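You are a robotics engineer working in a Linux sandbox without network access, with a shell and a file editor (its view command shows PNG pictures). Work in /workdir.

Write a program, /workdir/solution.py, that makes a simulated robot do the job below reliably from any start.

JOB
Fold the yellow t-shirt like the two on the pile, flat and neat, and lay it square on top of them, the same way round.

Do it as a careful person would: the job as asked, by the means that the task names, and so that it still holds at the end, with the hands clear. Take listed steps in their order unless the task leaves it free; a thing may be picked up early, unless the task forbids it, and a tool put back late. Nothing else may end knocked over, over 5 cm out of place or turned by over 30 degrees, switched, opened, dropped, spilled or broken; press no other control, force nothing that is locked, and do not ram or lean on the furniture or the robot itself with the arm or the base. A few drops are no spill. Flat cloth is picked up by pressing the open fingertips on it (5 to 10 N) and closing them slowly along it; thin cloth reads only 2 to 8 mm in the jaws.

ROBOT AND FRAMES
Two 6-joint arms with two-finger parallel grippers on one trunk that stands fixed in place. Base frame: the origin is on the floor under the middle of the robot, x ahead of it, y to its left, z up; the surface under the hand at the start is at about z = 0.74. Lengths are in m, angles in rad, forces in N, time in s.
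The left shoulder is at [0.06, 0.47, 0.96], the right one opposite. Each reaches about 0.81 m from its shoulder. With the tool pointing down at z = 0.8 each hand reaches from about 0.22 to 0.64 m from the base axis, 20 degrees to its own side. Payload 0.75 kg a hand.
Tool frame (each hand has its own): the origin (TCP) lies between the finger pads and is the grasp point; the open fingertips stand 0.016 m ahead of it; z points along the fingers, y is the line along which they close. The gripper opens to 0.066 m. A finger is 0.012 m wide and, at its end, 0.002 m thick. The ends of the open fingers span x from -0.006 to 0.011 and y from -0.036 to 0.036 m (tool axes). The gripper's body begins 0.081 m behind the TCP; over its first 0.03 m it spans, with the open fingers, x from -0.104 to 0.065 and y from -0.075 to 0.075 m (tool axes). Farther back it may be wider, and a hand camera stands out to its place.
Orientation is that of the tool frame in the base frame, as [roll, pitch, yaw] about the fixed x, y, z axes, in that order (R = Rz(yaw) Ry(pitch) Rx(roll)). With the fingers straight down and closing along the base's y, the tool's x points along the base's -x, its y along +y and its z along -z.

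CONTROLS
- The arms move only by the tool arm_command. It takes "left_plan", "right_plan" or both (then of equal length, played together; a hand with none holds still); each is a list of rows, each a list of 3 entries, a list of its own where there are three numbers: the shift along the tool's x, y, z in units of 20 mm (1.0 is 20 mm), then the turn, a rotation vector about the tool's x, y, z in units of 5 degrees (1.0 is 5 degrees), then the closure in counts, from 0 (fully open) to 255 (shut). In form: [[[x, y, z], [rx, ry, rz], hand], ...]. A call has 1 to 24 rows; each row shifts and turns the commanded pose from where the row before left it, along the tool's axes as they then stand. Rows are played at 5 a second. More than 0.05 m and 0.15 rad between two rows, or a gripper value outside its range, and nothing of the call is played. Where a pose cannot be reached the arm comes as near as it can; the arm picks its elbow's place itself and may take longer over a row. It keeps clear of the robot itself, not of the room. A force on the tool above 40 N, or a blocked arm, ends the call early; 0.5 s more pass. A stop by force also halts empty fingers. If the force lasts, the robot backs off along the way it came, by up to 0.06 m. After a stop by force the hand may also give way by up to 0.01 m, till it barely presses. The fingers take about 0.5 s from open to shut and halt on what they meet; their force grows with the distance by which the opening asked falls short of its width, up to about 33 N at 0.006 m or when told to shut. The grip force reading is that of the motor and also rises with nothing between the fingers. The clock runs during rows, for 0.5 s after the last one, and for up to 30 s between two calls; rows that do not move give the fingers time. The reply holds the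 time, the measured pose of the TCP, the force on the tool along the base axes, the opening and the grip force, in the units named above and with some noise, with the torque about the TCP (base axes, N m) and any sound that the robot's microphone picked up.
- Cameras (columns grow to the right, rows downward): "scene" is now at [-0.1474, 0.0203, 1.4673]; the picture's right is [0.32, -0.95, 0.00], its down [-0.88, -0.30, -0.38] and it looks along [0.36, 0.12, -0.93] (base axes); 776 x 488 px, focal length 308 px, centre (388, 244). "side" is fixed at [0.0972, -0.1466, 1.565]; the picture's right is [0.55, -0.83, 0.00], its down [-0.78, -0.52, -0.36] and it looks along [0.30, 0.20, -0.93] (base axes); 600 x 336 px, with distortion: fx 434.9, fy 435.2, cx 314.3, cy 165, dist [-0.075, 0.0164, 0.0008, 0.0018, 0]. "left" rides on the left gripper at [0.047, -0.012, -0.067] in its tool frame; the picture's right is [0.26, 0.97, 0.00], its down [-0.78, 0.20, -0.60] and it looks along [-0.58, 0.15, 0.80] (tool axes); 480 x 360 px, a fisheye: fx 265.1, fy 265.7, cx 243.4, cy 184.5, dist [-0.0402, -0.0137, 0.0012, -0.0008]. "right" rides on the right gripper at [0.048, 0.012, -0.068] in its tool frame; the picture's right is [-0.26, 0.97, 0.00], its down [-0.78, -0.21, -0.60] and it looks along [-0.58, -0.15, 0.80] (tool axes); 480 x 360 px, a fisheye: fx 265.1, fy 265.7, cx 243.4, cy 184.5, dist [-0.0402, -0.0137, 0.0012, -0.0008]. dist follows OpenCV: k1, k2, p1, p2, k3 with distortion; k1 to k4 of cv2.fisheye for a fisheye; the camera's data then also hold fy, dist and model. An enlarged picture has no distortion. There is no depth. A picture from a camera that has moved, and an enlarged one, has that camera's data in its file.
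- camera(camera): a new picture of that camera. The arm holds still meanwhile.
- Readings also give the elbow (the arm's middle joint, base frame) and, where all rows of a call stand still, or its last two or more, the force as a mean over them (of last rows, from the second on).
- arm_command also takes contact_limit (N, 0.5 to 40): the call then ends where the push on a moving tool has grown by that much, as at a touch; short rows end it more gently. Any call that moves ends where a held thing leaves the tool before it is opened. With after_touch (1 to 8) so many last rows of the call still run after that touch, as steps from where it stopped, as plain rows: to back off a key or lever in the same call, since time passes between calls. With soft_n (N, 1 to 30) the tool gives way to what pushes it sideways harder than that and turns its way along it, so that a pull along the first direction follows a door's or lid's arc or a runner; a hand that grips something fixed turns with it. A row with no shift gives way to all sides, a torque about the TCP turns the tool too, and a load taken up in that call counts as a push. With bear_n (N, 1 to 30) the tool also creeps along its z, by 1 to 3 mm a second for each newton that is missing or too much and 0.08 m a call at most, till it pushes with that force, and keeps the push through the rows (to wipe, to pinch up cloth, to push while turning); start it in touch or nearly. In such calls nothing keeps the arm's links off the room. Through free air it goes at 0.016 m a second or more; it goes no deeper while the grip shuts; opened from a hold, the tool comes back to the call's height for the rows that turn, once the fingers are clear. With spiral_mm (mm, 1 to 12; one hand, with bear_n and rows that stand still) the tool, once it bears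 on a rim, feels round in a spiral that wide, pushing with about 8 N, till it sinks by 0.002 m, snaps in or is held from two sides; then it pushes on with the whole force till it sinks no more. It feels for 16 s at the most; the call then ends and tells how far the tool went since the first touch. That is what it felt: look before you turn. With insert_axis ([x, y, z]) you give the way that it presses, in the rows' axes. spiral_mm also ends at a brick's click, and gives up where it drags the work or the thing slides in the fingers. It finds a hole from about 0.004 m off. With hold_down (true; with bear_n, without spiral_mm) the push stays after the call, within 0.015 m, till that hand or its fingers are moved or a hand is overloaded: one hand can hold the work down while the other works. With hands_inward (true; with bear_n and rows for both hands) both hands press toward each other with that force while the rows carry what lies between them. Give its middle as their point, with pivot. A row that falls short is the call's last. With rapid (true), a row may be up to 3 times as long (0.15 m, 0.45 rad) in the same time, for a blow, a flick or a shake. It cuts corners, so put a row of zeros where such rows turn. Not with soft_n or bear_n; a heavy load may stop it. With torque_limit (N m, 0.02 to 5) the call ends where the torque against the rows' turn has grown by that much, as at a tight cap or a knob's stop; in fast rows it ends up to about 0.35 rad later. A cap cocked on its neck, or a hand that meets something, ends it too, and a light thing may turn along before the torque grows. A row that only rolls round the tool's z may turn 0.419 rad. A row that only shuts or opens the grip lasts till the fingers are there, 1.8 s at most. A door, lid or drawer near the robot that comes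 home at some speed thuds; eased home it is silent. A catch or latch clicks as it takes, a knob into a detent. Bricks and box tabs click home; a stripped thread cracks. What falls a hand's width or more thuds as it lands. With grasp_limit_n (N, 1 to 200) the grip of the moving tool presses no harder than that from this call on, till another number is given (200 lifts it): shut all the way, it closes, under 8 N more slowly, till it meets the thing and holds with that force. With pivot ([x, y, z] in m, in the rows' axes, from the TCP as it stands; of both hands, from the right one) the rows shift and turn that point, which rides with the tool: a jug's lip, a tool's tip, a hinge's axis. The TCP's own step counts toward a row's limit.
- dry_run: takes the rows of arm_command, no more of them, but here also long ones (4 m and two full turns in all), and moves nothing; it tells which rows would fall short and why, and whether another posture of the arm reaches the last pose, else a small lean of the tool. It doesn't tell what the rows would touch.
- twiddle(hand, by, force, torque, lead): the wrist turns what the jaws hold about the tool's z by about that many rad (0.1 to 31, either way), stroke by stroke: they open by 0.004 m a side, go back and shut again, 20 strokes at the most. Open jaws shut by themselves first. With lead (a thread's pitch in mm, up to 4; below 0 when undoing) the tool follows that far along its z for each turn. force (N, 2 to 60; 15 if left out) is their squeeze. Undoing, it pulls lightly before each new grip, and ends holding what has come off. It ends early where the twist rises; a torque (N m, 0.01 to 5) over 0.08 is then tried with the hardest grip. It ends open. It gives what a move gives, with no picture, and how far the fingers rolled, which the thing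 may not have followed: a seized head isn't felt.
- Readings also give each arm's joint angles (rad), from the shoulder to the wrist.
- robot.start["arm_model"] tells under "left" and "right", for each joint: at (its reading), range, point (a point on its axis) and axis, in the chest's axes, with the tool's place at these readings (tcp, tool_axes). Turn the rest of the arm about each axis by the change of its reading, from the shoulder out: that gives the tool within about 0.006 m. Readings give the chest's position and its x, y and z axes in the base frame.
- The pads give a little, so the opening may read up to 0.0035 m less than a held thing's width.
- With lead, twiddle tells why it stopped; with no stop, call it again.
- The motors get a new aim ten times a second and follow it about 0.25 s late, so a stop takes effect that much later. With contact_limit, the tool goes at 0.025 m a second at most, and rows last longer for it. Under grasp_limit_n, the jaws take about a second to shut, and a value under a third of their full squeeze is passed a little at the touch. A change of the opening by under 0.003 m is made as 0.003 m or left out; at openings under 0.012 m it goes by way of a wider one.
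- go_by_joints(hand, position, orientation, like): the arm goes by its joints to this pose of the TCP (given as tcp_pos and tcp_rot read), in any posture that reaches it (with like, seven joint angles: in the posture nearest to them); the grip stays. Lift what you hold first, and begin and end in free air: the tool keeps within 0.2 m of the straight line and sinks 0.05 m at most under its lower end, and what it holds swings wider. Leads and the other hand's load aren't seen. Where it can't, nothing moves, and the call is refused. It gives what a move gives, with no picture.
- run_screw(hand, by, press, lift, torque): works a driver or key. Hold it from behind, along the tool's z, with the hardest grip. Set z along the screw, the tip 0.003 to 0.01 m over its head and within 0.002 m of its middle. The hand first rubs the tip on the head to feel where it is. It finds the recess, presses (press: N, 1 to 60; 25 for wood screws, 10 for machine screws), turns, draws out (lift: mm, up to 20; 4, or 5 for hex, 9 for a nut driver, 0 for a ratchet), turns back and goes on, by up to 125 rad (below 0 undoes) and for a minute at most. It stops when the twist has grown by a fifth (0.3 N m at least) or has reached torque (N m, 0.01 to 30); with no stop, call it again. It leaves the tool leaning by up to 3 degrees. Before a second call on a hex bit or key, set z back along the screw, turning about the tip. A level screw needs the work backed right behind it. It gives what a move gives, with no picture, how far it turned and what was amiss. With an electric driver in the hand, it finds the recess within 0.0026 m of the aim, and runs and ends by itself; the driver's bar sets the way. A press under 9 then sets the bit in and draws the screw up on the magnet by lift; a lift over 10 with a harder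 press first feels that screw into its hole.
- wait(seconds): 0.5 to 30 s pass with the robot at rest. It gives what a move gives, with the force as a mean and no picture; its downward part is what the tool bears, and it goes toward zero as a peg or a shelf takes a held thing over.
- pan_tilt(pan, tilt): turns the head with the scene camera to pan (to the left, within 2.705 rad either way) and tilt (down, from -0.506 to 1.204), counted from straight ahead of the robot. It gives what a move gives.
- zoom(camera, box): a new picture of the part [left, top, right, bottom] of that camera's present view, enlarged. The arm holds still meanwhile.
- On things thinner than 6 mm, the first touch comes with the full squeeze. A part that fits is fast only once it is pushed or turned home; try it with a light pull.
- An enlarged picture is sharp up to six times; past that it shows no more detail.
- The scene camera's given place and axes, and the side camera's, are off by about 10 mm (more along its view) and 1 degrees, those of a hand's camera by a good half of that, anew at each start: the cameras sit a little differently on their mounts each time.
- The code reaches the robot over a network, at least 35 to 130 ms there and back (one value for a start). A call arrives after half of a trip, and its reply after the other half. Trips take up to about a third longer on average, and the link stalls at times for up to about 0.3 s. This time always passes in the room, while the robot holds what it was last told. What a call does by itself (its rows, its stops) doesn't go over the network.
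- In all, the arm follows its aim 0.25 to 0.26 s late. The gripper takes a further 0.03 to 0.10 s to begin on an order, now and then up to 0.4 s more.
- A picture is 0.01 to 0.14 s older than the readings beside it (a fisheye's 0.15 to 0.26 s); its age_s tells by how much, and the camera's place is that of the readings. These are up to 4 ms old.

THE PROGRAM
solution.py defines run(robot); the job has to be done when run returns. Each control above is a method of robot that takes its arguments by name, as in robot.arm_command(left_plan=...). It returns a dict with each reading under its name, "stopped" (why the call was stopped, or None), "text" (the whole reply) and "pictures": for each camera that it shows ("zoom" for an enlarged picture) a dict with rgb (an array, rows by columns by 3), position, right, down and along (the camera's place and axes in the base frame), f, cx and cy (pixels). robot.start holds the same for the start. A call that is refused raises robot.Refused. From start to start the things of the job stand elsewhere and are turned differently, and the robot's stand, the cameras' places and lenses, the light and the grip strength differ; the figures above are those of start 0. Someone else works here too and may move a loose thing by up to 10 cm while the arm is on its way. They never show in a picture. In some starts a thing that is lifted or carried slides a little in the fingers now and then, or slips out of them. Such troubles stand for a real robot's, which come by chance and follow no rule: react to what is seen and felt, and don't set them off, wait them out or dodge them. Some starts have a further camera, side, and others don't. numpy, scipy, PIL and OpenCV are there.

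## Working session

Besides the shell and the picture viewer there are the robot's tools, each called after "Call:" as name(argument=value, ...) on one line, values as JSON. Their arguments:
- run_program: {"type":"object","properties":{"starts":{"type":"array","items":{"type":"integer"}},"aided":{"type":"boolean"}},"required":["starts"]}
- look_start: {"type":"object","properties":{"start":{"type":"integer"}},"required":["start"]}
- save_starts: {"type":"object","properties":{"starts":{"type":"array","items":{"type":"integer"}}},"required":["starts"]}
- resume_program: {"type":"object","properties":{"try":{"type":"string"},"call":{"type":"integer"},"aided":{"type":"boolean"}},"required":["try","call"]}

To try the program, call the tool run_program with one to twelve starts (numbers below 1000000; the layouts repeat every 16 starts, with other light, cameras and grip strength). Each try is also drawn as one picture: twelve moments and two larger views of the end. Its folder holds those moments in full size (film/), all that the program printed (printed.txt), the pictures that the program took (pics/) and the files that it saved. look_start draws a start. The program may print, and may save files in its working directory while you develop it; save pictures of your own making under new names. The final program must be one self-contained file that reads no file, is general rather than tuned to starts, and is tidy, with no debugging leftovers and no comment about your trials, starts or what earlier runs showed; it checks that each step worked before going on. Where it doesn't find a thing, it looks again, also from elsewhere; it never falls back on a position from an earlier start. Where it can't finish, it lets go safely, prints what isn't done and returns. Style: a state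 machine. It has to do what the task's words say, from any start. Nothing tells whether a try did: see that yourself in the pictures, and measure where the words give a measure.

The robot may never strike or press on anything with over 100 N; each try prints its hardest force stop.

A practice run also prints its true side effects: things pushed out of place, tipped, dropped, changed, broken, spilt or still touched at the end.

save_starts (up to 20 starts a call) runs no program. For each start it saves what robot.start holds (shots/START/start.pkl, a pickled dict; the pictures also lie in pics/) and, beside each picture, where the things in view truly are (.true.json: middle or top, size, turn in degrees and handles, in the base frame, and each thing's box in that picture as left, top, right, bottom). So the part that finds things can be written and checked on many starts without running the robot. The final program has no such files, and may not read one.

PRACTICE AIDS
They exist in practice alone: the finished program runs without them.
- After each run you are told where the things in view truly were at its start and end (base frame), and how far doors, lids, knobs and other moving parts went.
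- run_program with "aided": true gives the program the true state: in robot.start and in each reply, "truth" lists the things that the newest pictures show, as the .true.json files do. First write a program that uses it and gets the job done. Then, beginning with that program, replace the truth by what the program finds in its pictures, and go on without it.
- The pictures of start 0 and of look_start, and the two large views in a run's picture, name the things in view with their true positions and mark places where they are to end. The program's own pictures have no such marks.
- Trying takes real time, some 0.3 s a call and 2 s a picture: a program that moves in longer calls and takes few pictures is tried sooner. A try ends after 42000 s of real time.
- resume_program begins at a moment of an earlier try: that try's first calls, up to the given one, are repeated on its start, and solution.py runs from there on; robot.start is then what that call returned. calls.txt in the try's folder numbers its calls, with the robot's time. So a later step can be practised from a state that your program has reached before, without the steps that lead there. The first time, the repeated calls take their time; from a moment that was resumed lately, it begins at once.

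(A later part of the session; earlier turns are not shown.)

```bash
cd /workdir/dev/src; cat e_plan.py; cat z_debug.py
```

```text
# ---------------------------------------------------------------- planning

# The hands' way as (v, height) when they lay the shirt open: its body goes down away from the robot,
# then they draw back, which turns the collar out from under it.
LAY_OPEN = [(-0.3, 0.31), (-0.23, 0.25), (0.05, 0.125), (0.03, 0.085), (-0.035, 0.02)]
# Their way as (u, height) when they hold a crease: out to the other crease, and back over what is laid.
TUCK = [(0.06, 0.33), (0.055, 0.3), (-0.094, 0.162), (-0.064, 0.122), (0.015, 0.05), (0.043, 0.032), (0.06, 0.02)]
TUCK_TURN = 4                                   # the first waypoint after the other crease has formed
TUCK_EXTRA = np.array([0.007, -0.002])            # how much more cloth lies between the creases at the collar and the hem
# Their way as (u, height) when they hold a strip's edge and lay its other side open.
UNFOLD = [(-0.2, 0.34), (-0.22, 0.3), (0.04, 0.045)]
# Their way as (v, height) over the pile's middle when they hold the strip by its fold.
STACK = [(-0.115, 0.228), (-0.115, 0.193), (-0.113, 0.168), (-0.088, 0.145), (0.042, 0.05), (0.067, 0.028)]
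STACK_TOUCH = 2                                 # the first waypoint at which the shirt touches the pile
RIDGE = 0.072                                   # the v of the ridge that these grips leave
CREASE_SPAN, CREASE_MIDDLE = 0.325, 0.208       # distance and middle (v) of the two grips on a crease
CREASE_SLACK, FOLD_SLACK = 0.5, 0.3

# The fingers come down width apart along across, with their middle lead beyond the point meet on
# which they shut. The hand may turn by slack from that; roll lowers the finger on the across side.
# Where they then hold less than least, they try again one step farther into the cloth.
Grip = namedtuple("Grip", "meet across width lead slack roll step least pitch", defaults=(ANY_CLOTH, 0.3))
Posture = namedtuple("Posture", "cost place rot")


def edge_grip(edge, out, depth):
    """One finger stays on the cloth while the other sweeps the edge up against it."""
    width = depth + 0.018
    return Grip(edge - out * depth, out, width, width / 2, 0.9, 0.1, -0.005 * out)


def end_grip(end, out, depth):
    """The fingers come down on both sides of something that sticks out, leaning away from the folds behind it."""
    return Grip(end - out * depth, left_of(out), 0.03 + depth, 0.006, 0.9, 0.0, -0.007 * out, pitch=0.65)


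def crease_grip(middle, across, inward):
    """Both fingers come down on the cloth and gather a ridge along the shirt."""
    return Grip(middle, across, 0.042, 0.006, CREASE_SLACK, 0.0, 0.002 * inward, TWO_LAYERS)


def loose_grip(middle, along, inward):
    """Both fingers come down on the cloth and gather it, whichever way suits the hand."""
    return Grip(middle, along, 0.042, 0.0, 1.3, 0.0, 0.003 * inward)


def fold_grip(middle, along, inward):
    """Both fingers come down on the strip and gather a ridge across it, with the side that is tucked under."""
    return Grip(middle, along, 0.058, 0.006, FOLD_SLACK, 0.0, 0.004 * inward, FOUR_LAYERS)


def postures_for(hand, grip, pile):
    """The postures in which a hand can make a grip, best first."""
    turn, flip, pitch = (a.ravel() for a in np.meshgrid(
        np.linspace(-grip.slack, grip.slack, 9), [-1, 1], np.arange(0.1, STEEPEST_PITCH + 0.01, 0.1)))
    across = angle_of(grip.across) + turn
    yaw = across + flip * np.pi / 2
    rot = Rotation.from_euler("ZYX", np.column_stack([yaw, np.pi - pitch, -flip * grip.roll]))
    place = grip.meet + grip.lead * heading(across).T
    tip = np.column_stack([place, np.full(len(place), TABLE_Z + grip.width / 2 * np.sin(grip.roll))])
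    margin = np.minimum(reach_margin(hand, tip, rot), reach_margin(hand, at(grip.meet, 0.0), rot))
    fingers = [[0, side * grip.width / 2, z] for side in SIDES for z in (0, -0.02)]
    hull = tip[:, None] + np.vstack([HAND_HULL, fingers]) @ rot.as_matrix().transpose(0, 2, 1)
    in_pile = np.minimum(depth_in(pile.corners(0.018), hull), TABLE_Z + PILE_HEIGHT + 0.012 - hull[..., 2])
    away = np.abs(wrap(yaw - azimuth(hand, grip.meet)))
    cost = (turn / grip.slack) ** 2 + 2 * (pitch - grip.pitch) ** 2 + 0.3 * away + 40 * np.maximum(0.02 - margin, 0)
    cost += 150 * np.maximum(in_pile.max(1), 0)
    clear = (in_pile.max(1) < 0.004) & (depth_in_deck(hull) < 0)
    clear &= hull[:, :len(HAND_HULL), 2].min(1) > TABLE_Z + 0.008
    usable = np.flatnonzero((margin > 0.002) & clear & (away < 1.6))
    return [Posture(cost[i], place[i], rot[int(i)]) for i in usable[np.argsort(cost[usable])]]


def cost_of(postures):
    return sum(posture.cost for posture in postures)


def choose_postures(grips, pile):
    """The best postures for a grip by each hand that keep the arms apart; none where there are none."""
    options = [postures_for(hand, grip, pile) for hand, grip in grips.items()]
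    for room, choice in itertools.product((0.064, 0.055), sorted(itertools.product(*options), key=cost_of)):
        poses = {hand: (at(posture.place, 0.0), posture.rot) for hand, posture in zip(grips, choice)}
        if len(poses) == 1 or hands_gap(*poses.values()) > 0.012 and forearms_gap(poses) > room:
            return dict(zip(grips, choice))
    return {}


def sides_for(along):
    """For each hand, the side of a frame with this direction that lies toward it."""
    return dict(zip(HANDS, SIDES if along[0] > 0 else SIDES[::-1]))


class Spots:
    """Ways in which a frame could lie on the table, to be rated together."""

    def __init__(self, table, pile, origins, turns):
        self.table, self.pile, self.origin = table, pile, np.atleast_2d(origins)
        self.v = heading(np.atleast_1d(turns)).T
        self.sides = sides_for(self.v.mean(0))
        self.pile_shift = np.zeros(2)
        self.cost = 0.06 * np.abs(wrap(np.atleast_1d(turns), np.pi))

    @classmethod
    def everywhere(cls, table, pile, direction):
        turns = direction + np.radians(np.arange(-50, 51, 5))
        x, y, turn = (a.ravel() for a in np.meshgrid(np.arange(0.2, 0.75, 0.01), np.arange(-0.3, 0.4, 0.01), turns))
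        return cls(table, pile, np.column_stack([x, y]), turn)

    def world(self, u, v):
        return self.origin + u * self.v[:, ::-1] * [-1, 1] + v * self.v

    def want(self, margin, enough, weight=1.0):
        """A margin costs a little under enough, and much under zero."""
        self.cost += weight * (np.maximum(enough - margin, 0) + 10 * np.maximum(-margin, 0))

    def on_table(self, u, v, inside=0.0, weight=1.0):
        self.want(depth_in(self.table, self.world(u, v)) - inside, 0.02, weight)

    def off_pile(self, points):
        corners = self.pile.corners(0.015)
        corners = cv2.convexHull(np.float32(np.vstack([corners, corners + self.pile_shift])))[:, 0]
        self.want(-np.max([depth_in(corners, self.world(u, v)) for u, v in points], 0), 0.02, 2.0)

    def before_deck(self, u, v, room):
        self.want(self.world(u, v)[:, 0] - DECK_X - room, 0.02)

    def in_reach(self, hands, points, weight=1.0):
        """One of the hands is to reach all the points, each given as (u, v, height)."""
        margins = [[best_margin(hand, self.world(u, v), height) for u, v, height in points] for hand in hands]
        self.want(np.min(margins, 1).max(0) - 0.005, 0.04, weight)

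    def pinch_margin(self, hand, u, v, turns, slack):
        """The reach to spare for a pinch in which the fingers point within slack of one of these turns from v."""
        way = self.world(u, v) - SHOULDER[hand][:2]
        margins = []
        for turn, pitch in itertools.product(turns, (0.5, STEEPEST_PITCH)):
            yaw = angle_of(self.v.T) + turn
            yaw += np.clip(wrap(angle_of(way.T) - yaw), -slack, slack)
            wrist = way + WRIST[2] * np.sin(pitch) * heading(yaw).T
            height = TABLE_Z - WRIST[2] * np.cos(pitch) - SHOULDER[hand][2]
            margins.append(wrist_range(height) - np.linalg.norm(wrist, axis=1))
        return np.max(margins, 0) - 0.005

    def best(self):
        index = self.cost.argmin()
        return Frame(self.origin[index], self.v[index])


def laying_margin(frame):
    """The reach that the hands have to spare when they lay the shirt on a pile with this frame."""
    return min(best_margin(hand, frame.world([side * 0.06, v]), PILE_HEIGHT + height) - 0.004
               for hand, side in sides_for(frame.v).items() for v, height in STACK)


def fetching_shift(table, pile):
    """The shortest slide along the pile's cross axis that brings it well within the reach of both hands."""
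    if laying_margin(pile.frame) > 0.004:
        return np.zeros(2)
    for enough, way in itertools.product((0.03, 0.01), sorted(np.arange(-0.3, 0.3, 0.005), key=abs)):
        shift = way * pile.frame.u
        on_table = depth_in(table, pile.corners() + shift).min() > -0.02
        if on_table and laying_margin(Frame(pile.frame.origin + shift, pile.frame.v)) > enough:
            return shift
    raise StepFailed("the pile cannot be brought within the reach of both hands")


def strip_spot(table, pile, side, collar_hand, hem_hand):
    """Where the shirt is to lie with its sides tucked under, its collar away from the robot."""
    spots = Spots.everywhere(table, pile, np.pi)
    spots.pile_shift = fetching_shift(table, pile)
    for edge in SIDES:
        spots.on_table(edge * (CREASE + 0.02), 0.0, 0.005)
        spots.on_table(edge * CREASE, LENGTH, -0.01)
        spots.off_pile([(edge * (CREASE + 0.04), v) for v in np.linspace(0.0, LENGTH, 8)])
        spots.before_deck(edge * CREASE, LENGTH, 0.065)
    for hand, end in ((collar_hand, -1), (hem_hand, 1)):
        v = CREASE_MIDDLE + end * (CREASE_SPAN / 2 + 0.015)
        spots.in_reach([hand], [(side * u, v, height) for u, height in TUCK])
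    for hand, edge in spots.sides.items():
        spots.want(spots.pinch_margin(hand, edge * 0.06, HALF_LENGTH, [-edge * np.pi / 2], FOLD_SLACK), 0.03)
        spots.off_pile([(edge * (CREASE + 0.06), HALF_LENGTH)])
    return spots.best(), spots.cost.min()


def unfolding_spot(table, pile, side, collar_hand, hem_hand):
    """Where a strip is to lie when it is laid down from one edge, so that its other side lies open."""
    spots = Spots.everywhere(table, pile, np.pi)
    for u, v in ((CREASE, 0.0), (CREASE, LENGTH - 0.02), (-HALF_WIDTH, 0.04), (-HALF_WIDTH, LENGTH - 0.02)):
        spots.on_table(side * u, v)
    spots.off_pile([(-side * SLEEVE_END[0], SLEEVE_END[1])]
                   + [(side * u, v) for u in (CREASE + 0.03, -HALF_WIDTH) for v in np.linspace(0.0, LENGTH, 8)])
    spots.before_deck(-side * CREASE, LENGTH, 0.065)
    for hand, end in ((collar_hand, -1), (hem_hand, 1)):
        v = CREASE_MIDDLE + end * CREASE_SPAN / 2
        spots.in_reach([hand], [(side * u, v, height) for u, height in UNFOLD], 0.5)
        spots.want(spots.pinch_margin(hand, -side * CREASE, v, [np.pi], CREASE_SLACK) - 0.01, 0.05, 0.7)
    return spots.best(), spots.cost.min()


def hem_spot(table, pile):
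    """Where the shirt is to lie, its collar away from the robot, when it is laid down from its hem."""
    spots = Spots.everywhere(table, pile, np.pi)
    for hand, side in spots.sides.items():
        spots.on_table(side * SHOULDER_END[0], SHOULDER_END[1], 0.01)
        spots.on_table(side * HALF_WIDTH, LENGTH, 0.015)
        spots.off_pile([(side * SLEEVE_END[0], SLEEVE_END[1])]
                       + [(side * u, v) for u in (0.05, HALF_WIDTH) for v in np.linspace(0.05, LENGTH, 7)])
        spots.before_deck(side * CREASE, 0.0, 0.06)
        spots.before_deck(side * HALF_WIDTH, LENGTH, 0.07)
        spots.in_reach([hand], [(side * HEM_GRIP, 0.0, 0.39), (side * HEM_GRIP, LENGTH - 0.025, 0.015)])
    return spots.best()


def opening_spot(table, pile, span):
    """Where two hands, span apart, are to end when they lay the shirt away from the robot.

    From there they are to reach one of its creases, the hand on the pile's side at the hem.
    """
    spots = Spots.everywhere(table, pile, 0.0)
    pile_side = np.sign(pile.frame.origin[1])
    spots.cost += np.abs(spots.origin - [0.53, -0.1 * pile_side]) @ [0.3, 0.1]
    for hand, side in spots.sides.items():
        spots.on_table(side * span / 2, 0.0, -0.015)
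        spots.on_table(side * HALF_WIDTH, -0.24, 0.0, 0.3)
        spots.off_pile([(side * (span / 2 + 0.04), 0.0)]
                       + [(side * u, v) for u in (0.05, HALF_WIDTH) for v in np.linspace(-0.26, 0.03, 6)])
        spots.before_deck(side * HALF_WIDTH, -0.29, 0.02)
        spots.in_reach([hand], [(side * span / 2, 0.0, 0.02), (side * span / 2, -0.31, 0.3)])
    margins = [[spots.pinch_margin(hand, crease * CREASE, -0.17 if side == pile_side else 0.07, [0.0], CREASE_SLACK)
                for hand, side in spots.sides.items()] for crease in SIDES]
    spots.want(np.min(margins, 1).max(0) - 0.01, 0.05, 0.7)
    return spots.best()
import time as _time, os as _os, pickle as _pickle
np.set_printoptions(precision=3, suppress=True, linewidth=200)
_t0 = _time.time(); _logf = open('log.txt', 'a'); _shots = []
def log(*a): print(*a, file=_logf, flush=True)
def log_move(arms, rows):
    r = arms.reading
    log(f"  . t={r['time_s']} real={_time.time()-_t0:.0f} n={len(rows)}", *[f"{h[0]}:{arms.measured(h).tip} lag{np.round(arms.lag(h)*1000).astype(int)} F{np.round(r[h+'_ft_force']).astype(int)} o={r[h+'_opening']*1000:.1f}" for h in rows[0]])
def log_truth(reply, tag=''):
    t = [x for x in reply.get('truth') or [] if 'own_corners' in x]
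    if 'PILES' in globals(): log('   piles', [(x['name'][:8], x['centre'], x.get('yaw')) for x in reply.get('truth') or [] if 'own_corners' not in x])
    if t: log('   truth', tag, t[0]['own_corners'], t[0]['neck'], 'open', t[0]['lies_open'], 'top', t[0]['top_z'], 'corners', [c[:2] for c in t[0]['corners']])
    b = [x for x in reply.get('truth') or [] if 'blue' in x['name']]
    if t and b and np.linalg.norm(np.subtract(t[0]['centre'], b[0]['centre'])) < 0.09:
        f = Frame(b[0]['centre'][:2], -heading(np.radians(b[0]['yaw'] + 90)))
        log('   TRUE on pile: corners', (1000 * f.local(t[0]['corners'])).round().tolist(), 'centre', (1000 * f.local(t[0]['centre'])).round(), 'neck', (1000 * f.local(t[0]['neck'])).round(), 'own', (1000 * f.local(t[0]['own_corners'])).round().tolist(), 'top', t[0]['top_z'], 'pile', b[0]['centre'], b[0]['yaw'])
def keep(rgb, tag='', S=390):
    im = np.ascontiguousarray(rgb[:, :, ::-1]); cv2.imwrite(f'v{len(_shots):02d}_{tag.split(" ")[0]}.jpg', im); k = min(S/im.shape[1], S/im.shape[0])
    im = cv2.resize(im, None, fx=k, fy=k, interpolation=cv2.INTER_AREA)[:S, :S]
    o = np.zeros((S, S, 3), np.uint8); o[:im.shape[0], :im.shape[1]] = im
    cv2.putText(o, f"{len(_shots)} {tag}", (3, 14), 0, .48, (255, 0, 0), 2); _shots.append(o)
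    t = _shots + [o*0]*(-len(_shots) % 4)
    cv2.imwrite('mont0.jpg', np.vstack([np.hstack(t[i:i+4]) for i in range(0, len(t), 4)]))
def dump(name, obj): _pickle.dump(obj, open(name + '.pkl', 'wb'))
def start_no():
    import re; return int(re.search(r'start(\d+)', _os.getcwd()).group(1))
class Counted:
    def __init__(s, r, n=0): s.r = r; s.start = r.start; s.n = n; s.last = r.start; s.Refused = getattr(r, 'Refused', Exception)
    def __getattr__(s, k):
        def f(**kw):
            out = getattr(s.r, k)(**kw); s.n += 1; s.last = out; return out
        return f
def show(m, tag=None):
    P = m.shirt.plan; im = P.rgb.copy()
    if m.pile: cv2.polylines(im, [np.round(P.pixel(m.pile.corners())).astype(np.int32)], True, (255, 0, 0), 1)
    keep(im, tag or m.state_name); log_truth(m.robot.last, 'look')
def checkpoint(m, state):
    m.state_name = state.__name__; n = getattr(m.robot, 'n', 0)
    log(f"STATE {state.__name__} call={n} t={m.arms.reading['time_s']} real={_time.time()-_t0:.0f}")
    def plain(x):
        if isinstance(x, Waypoint): return ('Waypoint', tuple(x))
        if isinstance(x, (Frame, Box, Shirt, Plan, View, Arms)): return (type(x).__name__, {k: plain(v) for k, v in vars(x).items() if k not in ('robot', 'xy')})
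        if isinstance(x, dict): return {k: plain(v) for k, v in x.items()}
        return x
    dump(f'ck{n:03d}', {k: plain(v.__name__ if k == 'lookout' else v) for k, v in vars(m).items() if k not in ('robot', 'head_poses', 'first')})
def restore(m, path):
    def rich(x):
        if isinstance(x, tuple) and len(x) == 2 and isinstance(x[0], str):
            if x[0] == 'Waypoint': return Waypoint(*x[1])
            o = object.__new__(globals()[x[0]]); vars(o).update(rich(x[1]))
            if x[0] == 'Plan':
                st = (o.count - np.arange(2*o.count))*o.cell; o.xy = np.stack(np.meshgrid(o.centre[0]+st, o.centre[1]+st, indexing='ij'), -1)
            return o
        if isinstance(x, dict): return {k: rich(v) for k, v in x.items()}
        return x
    vars(m).update(rich(_pickle.load(open(path, 'rb')))); m.arms.robot = m.robot
    if isinstance(getattr(m, 'lookout', 0), str): m.lookout = getattr(m, m.lookout)
    return getattr(m, m.state_name, None)

class Still:
    """answers moves with the present reading, to rebuild the commanded pose after a resume"""
    def __init__(s, r): s.r = r
    def arm_command(s, **k): return s.r
def resumed(robot, run, n, ck=None):
    c = Counted(robot, n); m = Folder(c) if 'left_tcp_pos' in robot.start else None
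    if m is None: c.start = c.wait(seconds=.5); m = Folder(c)
    reading = c.start; state = restore(m, f'/workdir/runs/{run}/ck{(n if ck is None else ck):03d}.pkl'); m.arms.reading = reading
    return m, state
def go(m, state, stop=(), limit=60):
    global checkpoint
    plain, t0 = checkpoint, m.arms.reading['time_s']
    def checkpoint(m, state):
        plain(m, state)
        if state.__name__ in stop or m.arms.reading['time_s'] > t0 + limit: raise KeyboardInterrupt
    m.first = state
    try: m.run()
    except KeyboardInterrupt: pass
    except Exception:
        import traceback; log(traceback.format_exc())

def log_packet(m):
    f = m.pile.frame; S = m.shirt
    log("   packet edges L", (1000 * S.side_edge(f, -1, -0.07, 0.07)[::2]).round(), "R", (1000 * S.side_edge(f, 1, -0.07, 0.07)[::2]).round(), "ends", [[round(1000 * S.end_edge(f, e, u)) for u in (-.06, 0, .06)] for e in (-1, 1)], "print", (1000 * f.local(S.print_centre)).round())
def variant():
    k = int(open('/workdir/tmp/cnt').read()); open('/workdir/tmp/cnt', 'w').write(str(k + 1)); log('VARIANT', k); return k

def hand_views(m, grips):
    if 'HAND_VIEWS' not in globals(): return
    out = {h: (m.robot.camera(camera=h)['pictures'][h], tuple(m.arms.measured(h)), m.arms.offset[h]) for h in grips}
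    dump(f'hv{m.robot.n:03d}', dict(views=out, outline=m.shirt.outline, state=m.state_name))
```

```bash
cd /workdir/dev/src; cat d_shirt.py c_scene.py b_camera.py
```

```text
# ---------------------------------------------------------------- the shirt

# Its pattern, in a Frame whose origin lies between the collar's tips.
HALF_WIDTH, LENGTH, ARMPIT = 0.145, 0.385, 0.16
COLLAR_TIP = 0.047
SHOULDER_END = np.array([0.115, 0.04])
SLEEVE_END = np.array([0.2, 0.13])
UPPER_HALF = np.array([[0.0, 0.004], [COLLAR_TIP, -0.002], [0.06, 0.011], [0.14, 0.048], [0.22, 0.097], [0.182, 0.166]])
SLEEVE_AXIS = 0.5
CREASE, HALF_LENGTH = 0.078, 0.195              # where the long creases start at the shoulders, and the cross fold
HEM_GRIP = 0.127
PRINT_OFFSET = -0.004                           # the u of the print's middle
SIDES = (1, -1)

Match = namedtuple("Match", "frame score")


def pattern_of(halves):
    """Points along the outline with their outward normals, from each side's lines of corners.

    The lines are given as for the side with positive u, and run from the collar toward the hem.
    """
    points, normals = [], []
    for side, lines in halves.items():
        for line in lines:
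            for start, end in zip(line, line[1:]):
                way = np.subtract(end, start)
                count = max(round(np.linalg.norm(way) / 0.008), 1)
                points += [(start + way * (i + 0.5) / count) * [side, 1] for i in range(count)]
                normals += [-left_of(unit(way)) * [side, 1]] * count
    return np.array(points), np.array(normals)


HEM_PATTERN = pattern_of({side: [[(HALF_WIDTH, LENGTH - 0.12), (HALF_WIDTH, LENGTH), (0.0, LENGTH)]] for side in SIDES})
UPPER_PATTERN = pattern_of({side: [UPPER_HALF] for side in SIDES})


def find_print(plan, outline):
    """The blue of the print on the shirt's chest: blue patches that lie within the yellow outline's hull."""
    hull = plan.fill(cv2.convexHull(outline.astype(np.float32))[:, 0])
    inner = cv2.erode(hull.astype(np.uint8), disc(0.006 / plan.cell))
    labels, count = ndimage.label(blue_mask(plan))
    shares = ndimage.mean(inner, labels, np.arange(1, count + 1)) if count else []
    return np.isin(labels, np.flatnonzero(np.asarray(shares) > 0.5) + 1).astype(np.uint8)


def from_line(values):
    """How far evenly spaced values lie from the straight line that most of them follow."""
    slope, offset = siegelslopes(values)
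    return values - offset - slope * np.arange(len(values))


class Shirt:
    """The yellow shirt as one picture shows it."""

    def __init__(self, plan):
        self.plan = plan
        yellow = yellow_mask(plan)
        outline = plan.world(largest_contour(yellow))
        if area_of(outline) < 0.005:
            raise NotFound("the yellow shirt is not in view")
        motif = find_print(plan, outline)
        self.shows_print = motif.sum() * plan.cell ** 2 > 1e-4
        self.print_centre = plan.xy[motif > 0].mean(0) if self.shows_print else np.zeros(2)
        near = cv2.dilate(motif, disc(0.02 / plan.cell))
        outline = plan.world(largest_contour(
            yellow | near & cv2.morphologyEx(yellow | motif, cv2.MORPH_CLOSE, disc(0.02 / plan.cell))))
        self.area = area_of(outline)
        self.mask = plan.fill(outline)
        self.outline = resampled(outline)
        self.centre = plan.xy[self.mask].mean(0)
        self.distance = plan.cell * (ndimage.distance_transform_edt(~self.mask)
                                     - ndimage.distance_transform_edt(self.mask))

    def _fit(self, pattern, poses, slack):
        """For each pose of a pattern, the share of its points that lie on an edge facing their way."""
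        v = np.stack([np.cos(poses[:, 2]), np.sin(poses[:, 2])], -1)[:, None]
        u = v[..., ::-1] * [-1, 1]
        points = poses[:, None, :2] + pattern[0][:, :1] * u + pattern[0][:, 1:] * v
        normals = pattern[1][:, :1] * u + pattern[1][:, 1:] * v
        outer, inner = (self.plan.read(self.distance, points + normals * step) for step in (0.003, -0.003))
        misfit = np.hypot((outer + inner) / 2, 2 * np.minimum(outer - inner - 0.003, 0))
        return np.exp(-(misfit / slack) ** 2).mean(1)

    def match(self, pattern):
        """The frame in which a pattern fits the outline best."""
        middle = pattern[0].mean(0)
        pattern = (pattern[0] - middle, pattern[1])
        normals = outward_normals(self.outline, 8)[::2]
        poses = []
        for point, normal in zip(pattern[0][::3], pattern[1][::3]):
            angles = np.arctan2(normals[:, 1], normals[:, 0]) - angle_of(normal[::-1])
            v = heading(angles).T
            poses.append(np.column_stack([self.outline[::2] - point[0] * v[:, ::-1] * [-1, 1] - point[1] * v, angles]))
        poses = np.vstack(poses)
        steps = np.stack(np.meshgrid(*[np.arange(-2, 3)] * 3), -1).reshape(-1, 3)
        matches = []
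        for pose in poses[np.argsort(-self._fit(pattern, poses, 0.012))[:12]]:
            for size in (0.004, 0.002, 0.0007):
                tried = pose + steps * [size, size, 8 * size]
                shares = self._fit(pattern, tried, 0.008)
                pose = tried[shares.argmax()]
            frame = Frame(pose[:2], heading(pose[2]))
            matches.append(Match(Frame(frame.world(-middle), frame.v), shares.max()))
        return max(matches, key=lambda match: match.score)

    def collar(self, axis):
        """The frame between the collar's two tips, near the top of another frame's axis, and how far they stand out."""
        points = axis.local(self.outline)
        bulge = ((self.outline - (np.roll(self.outline, 6, 0) + np.roll(self.outline, -6, 0)) / 2)
                 * outward_normals(self.outline, 6)).sum(1)
        near = np.flatnonzero((points[:, 1] < points[np.abs(points[:, 0]) < 0.07, 1].min() + 0.03) & (np.abs(points[:, 0]) < 0.1))
        first, second = (a.ravel() for a in np.meshgrid(near, near))
        apart, middle = points[second] - points[first], (points[first] + points[second]) / 2
        fits = (np.abs(apart[:, 0] - 2 * COLLAR_TIP) < 0.017) & (np.abs(apart[:, 1]) < 0.022) & (np.abs(middle[:, 0]) < 0.04)
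        scores = fits * np.sqrt(np.maximum(bulge[first], 0) * np.maximum(bulge[second], 0))
        return Match(Frame(axis.world(middle[scores.argmax()]), axis.v), scores.max())

    def side_edge(self, frame, side, low, high):
        """How far out the outline lies on one side, at stations along the shirt."""
        u, v = frame.local(self.outline).T
        return np.array([np.max(side * u[np.abs(v - station) < 0.005], initial=-1.0)
                         for station in np.arange(low, high + 1e-6, 0.01)])

    def end_edge(self, frame, end, u):
        """Where the outline crosses the line u, at the collar's end (-1) or the hem's (1)."""
        across, v = frame.local(self.outline).T
        return end * np.max(end * v[np.abs(across - u) < 0.003], initial=-1.0)

    def far_ends(self):
        """The two points of a heap that lie farthest apart, the nearer first, each with the way it sticks out.

        On the side away from the camera the outline is that of raised cloth, which truly lies nearer.
        """
        camera = self.plan.view.position
        slant = (self.outline - camera[:2]) / (camera[2] - TABLE_Z)
        facing = (outward_normals(self.outline, 8) * slant).sum(1) / np.linalg.norm(slant, axis=1)
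        points = self.outline - slant * (0.028 * np.maximum(facing, 0) ** 1.5)[:, None]
        gaps = np.linalg.norm(points[:, None] - points, axis=-1)
        ends = sorted(np.unravel_index(gaps.argmax(), gaps.shape), key=lambda i: points[i, 0])
        return [(points[i], self.way_out(self.outline[i])) for i in ends]

    def way_out(self, end):
        """The way in which the cloth sticks out at a point of its outline."""
        cloth = self.plan.xy[self.mask]
        return unit(end - cloth[np.linalg.norm(cloth - end, axis=1) < 0.04].mean(0))

    def sleeve_end(self, frame, side):
        """The middle of what lies farthest out along one sleeve."""
        points = frame.local(self.outline)
        extent = points @ [side * np.cos(SLEEVE_AXIS), np.sin(SLEEVE_AXIS)] - (points[:, 1] > ARMPIT + 0.05)
        return self.tip_by(extent - 3 * np.maximum(HALF_WIDTH + 0.01 - side * points[:, 0], 0))

    def tip_by(self, extent):
        """The middle of the piece of the outline whose points have the greatest extent."""
        near = np.linalg.norm(self.outline - self.outline[extent.argmax()], axis=1) < 0.07
        return self.outline[near & (extent > extent.max() - 0.008)].mean(0)

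    def sleeve_ends(self, hem):
        """The ends of both sleeves, or none.

        They are found by the hem's frame, else by the pattern of the shirt's top or as narrow parts that stick out.
        """
        if hem:
            extents = [side * hem.local(self.outline)[:, 0] for side in SIDES]
            return [self.tip_by(extent) for extent in extents] if np.max(extents, 1).min() > HALF_WIDTH + 0.025 else []
        frame, score = self.match(UPPER_PATTERN)
        log(f"   upper {score:.2f}")  #D
        if score > 0.6 and self.area > 0.05:
            return [self.sleeve_end(frame, side) for side in SIDES]
        extent = self.plan.read(self.plan.cell * ndimage.distance_transform_edt(self.distance > -0.048), self.outline)
        other = extent * (np.linalg.norm(self.outline - self.tip_by(extent), axis=1) > 0.2)
        return [self.tip_by(extent), self.tip_by(other)] if other.max() > 0.09 and self.area > 0.04 else []

    def has_moved(self, plan):
        """Whether a newer picture, with the hands in it, shows yellow cloth where there was none."""
        lit = plan.rgb[..., 1] > 0.45 * np.median(self.plan.rgb[self.mask, 1])
        seen = plan.xy[(yellow_mask(plan) > 0) & lit]
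        return (self.plan.read(self.distance, seen) > 0.008).sum() * plan.cell ** 2 > 0.0006
# ---------------------------------------------------------------- what lies on the table

def colour_logs(rgb, blur=0.8):
    return np.log(cv2.GaussianBlur(rgb.astype(np.float32), (0, 0), blur) + 8).transpose(2, 0, 1)


def disc(radius):
    return cv2.getStructuringElement(cv2.MORPH_ELLIPSE, (2 * int(radius) + 1,) * 2)


def largest_contour(mask):
    contours = cv2.findContours(mask.astype(np.uint8), cv2.RETR_EXTERNAL, cv2.CHAIN_APPROX_NONE)[0]
    return max(contours, key=cv2.contourArea)[:, 0] if contours else np.zeros((0, 2), np.int32)


def area_of(outline):
    return cv2.contourArea(outline.astype(np.float32)) if len(outline) > 2 else 0.0


def find_table(plan, inside):
    """The corners of the table around a point: each side is the longest straight edge at which light wood ends."""
    _, green, blue = colour_logs(plan.rgb, 1.2)
    fall = np.dstack(np.gradient(3 * green - 2 * blue))
    edge = (np.linalg.norm(fall, axis=-1) > 0.06) & (green > np.percentile(green, 75) - 0.8)
    edge &= ndimage.binary_erosion(plan.rgb.any(-1) & (blue_mask(plan) == 0), disc(4))
    points, facing = plan.xy[edge] - inside, angle_of(fall[edge].T)
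    turns, marks = np.radians(np.arange(360)), np.arange(0.05, 1.2, plan.cell)
    votes = [np.histogram(points[np.abs(wrap(facing - turn)) < 0.3] @ heading(turn), marks)[0] for turn in turns]
    votes = ndimage.convolve1d(votes, [1, 2, 2, 1], axis=1)
    first = votes.max(1).reshape(4, 90).sum(0).argmax()
    normals, distances = [], []
    for near in (first + 90 * np.arange(4)[:, None] + np.arange(-3, 4)) % 360:
        best = near[votes[near].max(1).argmax()]
        normals.append(heading(turns[best]))
        distances.append(marks[votes[best].argmax() + 1 if votes[best].max() * plan.cell > 1.0 else -1])
    return inside + [np.linalg.solve([normals[i - 1], normals[i]], [distances[i - 1], distances[i]]) for i in range(4)]


def yellow_mask(plan):
    """What is yellower than the table around it, which itself turns yellowish in strong light."""
    red, green, blue = colour_logs(plan.rgb)
    yellow = 2 * green - red - blue
    small = cv2.resize(yellow, None, fx=plan.cell / 0.008, fy=plan.cell / 0.008, interpolation=cv2.INTER_AREA)
    bare = (small < 0.33) & (small > -0.02)
    for _ in range(3):
        weight = cv2.GaussianBlur(bare.astype(np.float32), (0, 0), 5)
        level = cv2.GaussianBlur(small * bare, (0, 0), 5) / (weight + 1e-3)
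        bare &= small < level + 0.1
    excess = yellow - cv2.resize(level, yellow.shape[::-1])
    margin = np.where(plan.rgb[..., 1] > 248, 0.17, 0.27)
    return cv2.morphologyEx((excess > margin).astype(np.uint8), cv2.MORPH_OPEN, disc(1))


def blue_mask(plan):
    red, _, blue = colour_logs(plan.rgb)
    return cv2.morphologyEx((blue - red > 0.12).astype(np.uint8), cv2.MORPH_OPEN, disc(1))


def resampled(outline, step=0.003):
    """A closed outline with evenly spaced points, running counter-clockwise."""
    if cv2.contourArea(outline.astype(np.float32), oriented=True) < 0:
        outline = outline[::-1]
    closed = ndimage.gaussian_filter1d(outline, 1.0, axis=0, mode="wrap")
    closed = np.vstack([closed, closed[:1]])
    run = np.r_[0, np.cumsum(np.linalg.norm(np.diff(closed, axis=0), axis=1))]
    marks = np.arange(0, run[-1], step)
    return np.stack([np.interp(marks, run, column) for column in closed.T], 1)


def outward_normals(outline, span=3):
    tangent = np.roll(outline, -span, axis=0) - np.roll(outline, span, axis=0)
    return np.stack([tangent[:, 1], -tangent[:, 0]], 1) / (np.linalg.norm(tangent, axis=1)[:, None] + 1e-9)


def true_outline(plan, outline, thickness):
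    """A thick thing's outline without what its rounded edge hides behind it in a slanted view."""
    normals = outward_normals(outline, 5)
    slant = ((outline - plan.view.position[:2]) * normals).sum(1) / (plan.view.position[2] - TABLE_Z)
    return outline - normals * (thickness / 2 * (np.hypot(1, slant) - 1))[:, None]


def extent_of(outline, frame):
    """The lowest and the highest (u, v) of an outline, without its small bumps."""
    return np.percentile(frame.local(outline), [6, 94], axis=0)


class Box:
    """The rectangle that a folded garment fills; its frame lies in the middle."""

    def __init__(self, outline, along):
        turns = angle_of(along) + np.radians(np.arange(-45, 45, 0.5))
        normals = outward_normals(outline, 6)
        bearings = np.arctan2(normals[:, 1], normals[:, 0])
        votes = np.exp(-(wrap(bearings - turns[:, None], np.pi / 2) / 0.15) ** 2).sum(1)
        frame = Frame(outline.mean(0), heading(turns[votes.argmax()]))
        low, high = extent_of(outline, frame)
        self.frame = Frame(frame.world((low + high) / 2), frame.v)
        self.size = high - low
        self.outline = outline

    def corners(self, margin=0.0):
        return self.frame.world(np.array([[-1, -1], [1, -1], [1, 1], [-1, 1]]) * (self.size / 2 + margin))


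def find_pile(view, centre, half, cell):
    """The top shirt of the pile; its collar is at the end with cut corners and a seam on top."""
    plan = Plan(view, centre, half, cell, 0.75 * PILE_HEIGHT)
    outline = plan.world(largest_contour(blue_mask(plan)))
    if not 0.022 < area_of(outline) < 0.055:
        return None
    outline = true_outline(plan, resampled(outline), PILE_HEIGHT / 2)
    box = Box(outline, [1, 0])
    green = colour_logs(plan.rgb, 0.0015 / cell)[1]
    seams = np.abs(cv2.Laplacian(green, -1))
    inner = plan.fill(box.corners(-0.02))
    gaps = cKDTree(outline).query(box.corners())[0]
    gaps = gaps + np.roll(gaps, -1)
    ends = (box.corners() + np.roll(box.corners(), -1, axis=0)) / 2
    lines = np.array([seams[inner & (np.linalg.norm(plan.xy - end, axis=-1) < 0.055)].mean() for end in ends])
    log("   pile ends", 1000 * gaps, lines / lines.mean())  #D
    return Box(outline, box.frame.origin - ends[(gaps * lines).argmax()])
# ---------------------------------------------------------------- camera

class View:
    """A picture with its camera, whose place and axes carry the correction found for them."""

    def __init__(self, picture, correction=np.zeros(6)):
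        self.picture = picture
        self.rgb = picture["rgb"]
        self.position = np.asarray(picture["position"]) + correction[:3]
        axes = np.array([picture["right"], picture["down"], picture["along"]], float)
        self.axes = Rotation.from_rotvec(correction[3:]).apply(axes)
        self.focal = picture["f"]
        self.centre = np.array([picture["cx"], picture["cy"]])

    def pixel(self, points):
        seen = (np.asarray(points) - self.position) @ self.axes.T
        return self.centre + self.focal * seen[..., :2] / seen[..., 2:]

    def pixels_per_metre(self, point):
        return self.focal / ((point - self.position) @ self.axes[2])

    def ray(self, pixels):
        return self.axes[2] + (np.asarray(pixels) - self.centre) / self.focal @ self.axes[:2]

    def place(self, pixels, height):
        """Where pixels lie on the level that is so high over the table."""
        ray = self.ray(pixels)
        return self.position[:2] + ray[..., :2] * (TABLE_Z + height - self.position[2]) / ray[..., 2:]

    def sample(self, points):
        """The colours at a grid of points; black where the picture does not reach."""
        pixels = self.pixel(points).astype(np.float32)
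        return cv2.remap(self.rgb, pixels[..., 0], pixels[..., 1], cv2.INTER_LINEAR)


class Plan:
    """A picture redrawn as seen from straight above, on one level over the table."""

    def __init__(self, view, centre, half, cell, height=0.005):
        self.view, self.centre, self.cell = view, np.asarray(centre, float), cell
        self.count = int(half / cell)
        steps = (self.count - np.arange(2 * self.count)) * cell
        self.xy = np.stack(np.meshgrid(centre[0] + steps, centre[1] + steps, indexing="ij"), -1)
        self.rgb = view.sample(np.dstack([self.xy, np.full(self.xy.shape[:2], TABLE_Z + height)]))

    def world(self, pixels):
        return self.centre + (self.count - np.asarray(pixels)[..., ::-1]) * self.cell

    def pixel(self, xy):
        return (self.count - (np.asarray(xy)[..., :2] - self.centre) / self.cell)[..., ::-1]

    def read(self, image, xy):
        column, row = np.moveaxis(self.pixel(xy), -1, 0)
        return ndimage.map_coordinates(image, [row, column], order=1, mode="nearest")

    def fill(self, polygon):
        mask = np.zeros(self.xy.shape[:2], np.uint8)
        return cv2.fillPoly(mask, [np.round(self.pixel(polygon)).astype(np.int32)], 1) > 0


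def find_fingertip(view, hand):
    """The pixel of the shut fingers' point, a dark wedge near where the hand is read; or None."""
    cell, reach, radius = 0.0005, 160, 50
    expected = view.pixel(hand.tip)
    ahead = unit(expected - view.pixel(hand.tip - 0.03 * hand.rot.apply(UP)))
    axes = np.array([ahead, left_of(ahead)]) * cell * view.pixels_per_metre(hand.tip)
    grid = np.stack(np.meshgrid(*[np.arange(-reach, reach + 1)] * 2), -1)
    pixels = (expected + grid @ axes).astype(np.float32)
    patch = cv2.remap(view.rgb, pixels[..., 0], pixels[..., 1], cv2.INTER_LINEAR, borderMode=cv2.BORDER_REPLICATE)
    bright = patch.max(2)
    dark = (bright < 0.55 * np.median(bright[:, reach:])).astype(np.uint8)
    outline = largest_contour(cv2.morphologyEx(dark, cv2.MORPH_OPEN, np.ones((3, 3), np.uint8)))
    if not len(outline):
        return None
    dark = cv2.fillPoly(np.zeros(dark.shape, np.float32), [outline], 1.0)
    x, y = np.meshgrid(*[np.arange(-radius, radius + 1)] * 2)
    distance, bearing = np.hypot(x, y), np.degrees(np.abs(np.arctan2(y, x)))
    inside, around = (distance <= radius) & (bearing > 160), (distance <= radius) & (bearing < 135)
    weights = (inside / inside.sum() - 3 * around / around.sum()) / (0.5 + distance / radius)
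    fit = cv2.filter2D(dark, -1, (weights / weights[inside].sum()).astype(np.float32))[radius:-radius, radius:-radius]
    if fit.max() < 0.75:
        return None
    best = max(grid[radius:-radius, radius:-radius][fit >= 0.75], key=lambda place: place[0])
    point = grid[(np.linalg.norm(grid - best, axis=-1) < radius) & (dark > 0)]
    return expected + (point[point[:, 0] >= point[:, 0].max() - 3].mean(0) - [1, 0]) @ axes


def solve_camera(sightings):
    """The camera's correction and each hand's own offset, from four or more sightings that agree; or None.

    A sighting is (hand, tip, picture, pixel).
    """
    def misfit(x, used):
        errors = []
        for hand, tip, picture, pixel in used:
            view = View(picture, x[:6])
            offset = x[6:8] if hand == "left" else x[8:]
            errors += list((view.pixel(tip + np.r_[offset, 0]) - pixel) / view.pixels_per_metre(tip) / 0.002)
        return np.r_[errors, x[:3] / 0.012, x[3:6] / 0.02, x[6:] / 0.004]

    for count in range(len(sightings), 3, -1):
        fit = min((least_squares(misfit, np.zeros(10), x_scale=0.01, args=(used,))
                   for used in itertools.combinations(sightings, count)), key=lambda fit: fit.cost)
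        log("   camera", count, fit.x, f"cost {fit.cost:.1f} worst {np.abs(fit.fun[:-10]).max() * 2:.1f} mm")  #D
        if np.abs(fit.fun[:-10]).max() < 2.5 and fit.cost < 20:
            return fit.x[:6], {"left": fit.x[6:8], "right": fit.x[8:]}
    return None
```

```bash
cd /workdir; cat dev/x_e.py; echo ----; cat dev/x_par.py; echo ----; cat dev/x_run.py; echo ---; cat dev/x_var.py; echo ---; cat dev/seq.sh; echo; cat dev/show.sh; echo ---; cat dev/build.py; tail -40 runs/055_start144/log.txt | cut -c1-220
```

```text
def run(robot):
    k=variant(); G=globals()
    try:
        m,s=resumed(robot,'054_start144',19)
        def pics(tag):
            t=m.arms.measured('left').tip
            keep(m.zoom_on(t[:2]+[0,-.05],.13,t[2]-TABLE_Z-.02).rgb,tag)
            keep(m.robot.camera(camera='left')['pictures']['left']['rgb'],tag)
        pics('held')
        m.lift(.07); pics('07')
        m.lift(.13); pics('13')
        m.lift(.25); pics('25')
    except Exception:
        import traceback; log(traceback.format_exc())
----

----
_checkpoint=checkpoint
def checkpoint(m,state):
    _checkpoint(m,state)
    t=m.arms.reading['time_s']
    if t>LIMIT and state.__name__ in ('open_heap','hang_by_sleeves','hang_by_hem','hang_by_crease') or t>LIMIT+70: raise KeyboardInterrupt
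def run(robot):
    globals().update(VARIANTS.get(start_no(),{}))
    try: Folder(Counted(robot)).run()
    except BaseException:
        import traceback; log(traceback.format_exc()[-900:])
---
LIMIT=150
VARIANTS={141:dict(FORCE_TUCKS=2),147:dict(FORCE_TUCKS=2),148:dict(FORCE_TUCKS=2)}
---
#!/bin/bash
for d in /workdir/runs/$1_*; do echo -n "${d##*start}: "; grep "^STATE\|FAILED\|   strip \[\|   span\|RETRY" $d/log.txt | sed 's/ t=.*//; s/STATE //; s/ call=/@/; s/   strip \[\([0-9.]*\).*/w\1/; s/   span \(0....\).*/s\1/; s/   FAILED \(.\{0,30\}\).*/!\1!/; s/  *RETRY /R/' | grep -v "^survey\|^choose\|^finish\|^release\|^tuck_s" | uniq | tr '\n' ' '; echo; done

#!/bin/bash
# show.sh RUN : short logs of all its starts
for d in /workdir/runs/$1_*; do echo "=== ${d##*/}"; grep -v "^  \. " $d/log.txt | grep -v "pile ends\|pinch left\|pinch right\|truth look\|  option\|  spot" | sed 's/ real=[0-9]*//; s/^STATE /|/; s/  */ /g' | cut -c1-300 | tr '\n' ' ' | sed 's/|assess/\n|assess/g; s/|check_/\n|check_/g; s/|stretch/\n|stretch/g'; echo; done
---
"""build.py final | dev [extra.py]  -> solution.py ;  lib -> dev/sol.py"""
import sys,glob,re
mode=sys.argv[1]
parts=[open(f).read() for f in sorted(glob.glob('/workdir/dev/src/[a-y]*.py'))]
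src='\n\n'.join(parts)
if mode=='final':
    src=''.join(l for l in src.splitlines(True) if not l.rstrip().endswith('#D'))
else:
    src+='\n\n'+open('/workdir/dev/src/z_debug.py').read()
    for f in sys.argv[2:]: src+='\n\n'+open(f).read()
compile(src,'solution.py','exec')
open('/workdir/dev/sol.py' if mode=='lib' else '/workdir/solution.py','w').write(src)
VARIANT 0
  . t=24.1 real=253 n=1 l:[0.317 0.028 0.798] lag[ -3   2 -12] F[ 0 -1 -6] o=3.6 r:[ 0.44  -0.14   0.798] lag[ -4  -1 -12] F[ 0  1 -5] o=2.7
  . t=25.2 real=276 n=2 l:[0.319 0.026 0.857] lag[ -1   1 -13] F[ 0 -1 -7] o=3.6 r:[ 0.44  -0.14   0.858] lag[ -4  -1 -12] F[ 0  2 -6] o=2.7
  . t=26.5 real=303 n=3 l:[0.319 0.025 0.976] lag[ -1  -1 -14] F[ 1 -2 -5] o=3.6 r:[ 0.445 -0.138  0.976] lag[  0   1 -14] F[ 3  3 -4] o=2.7
```

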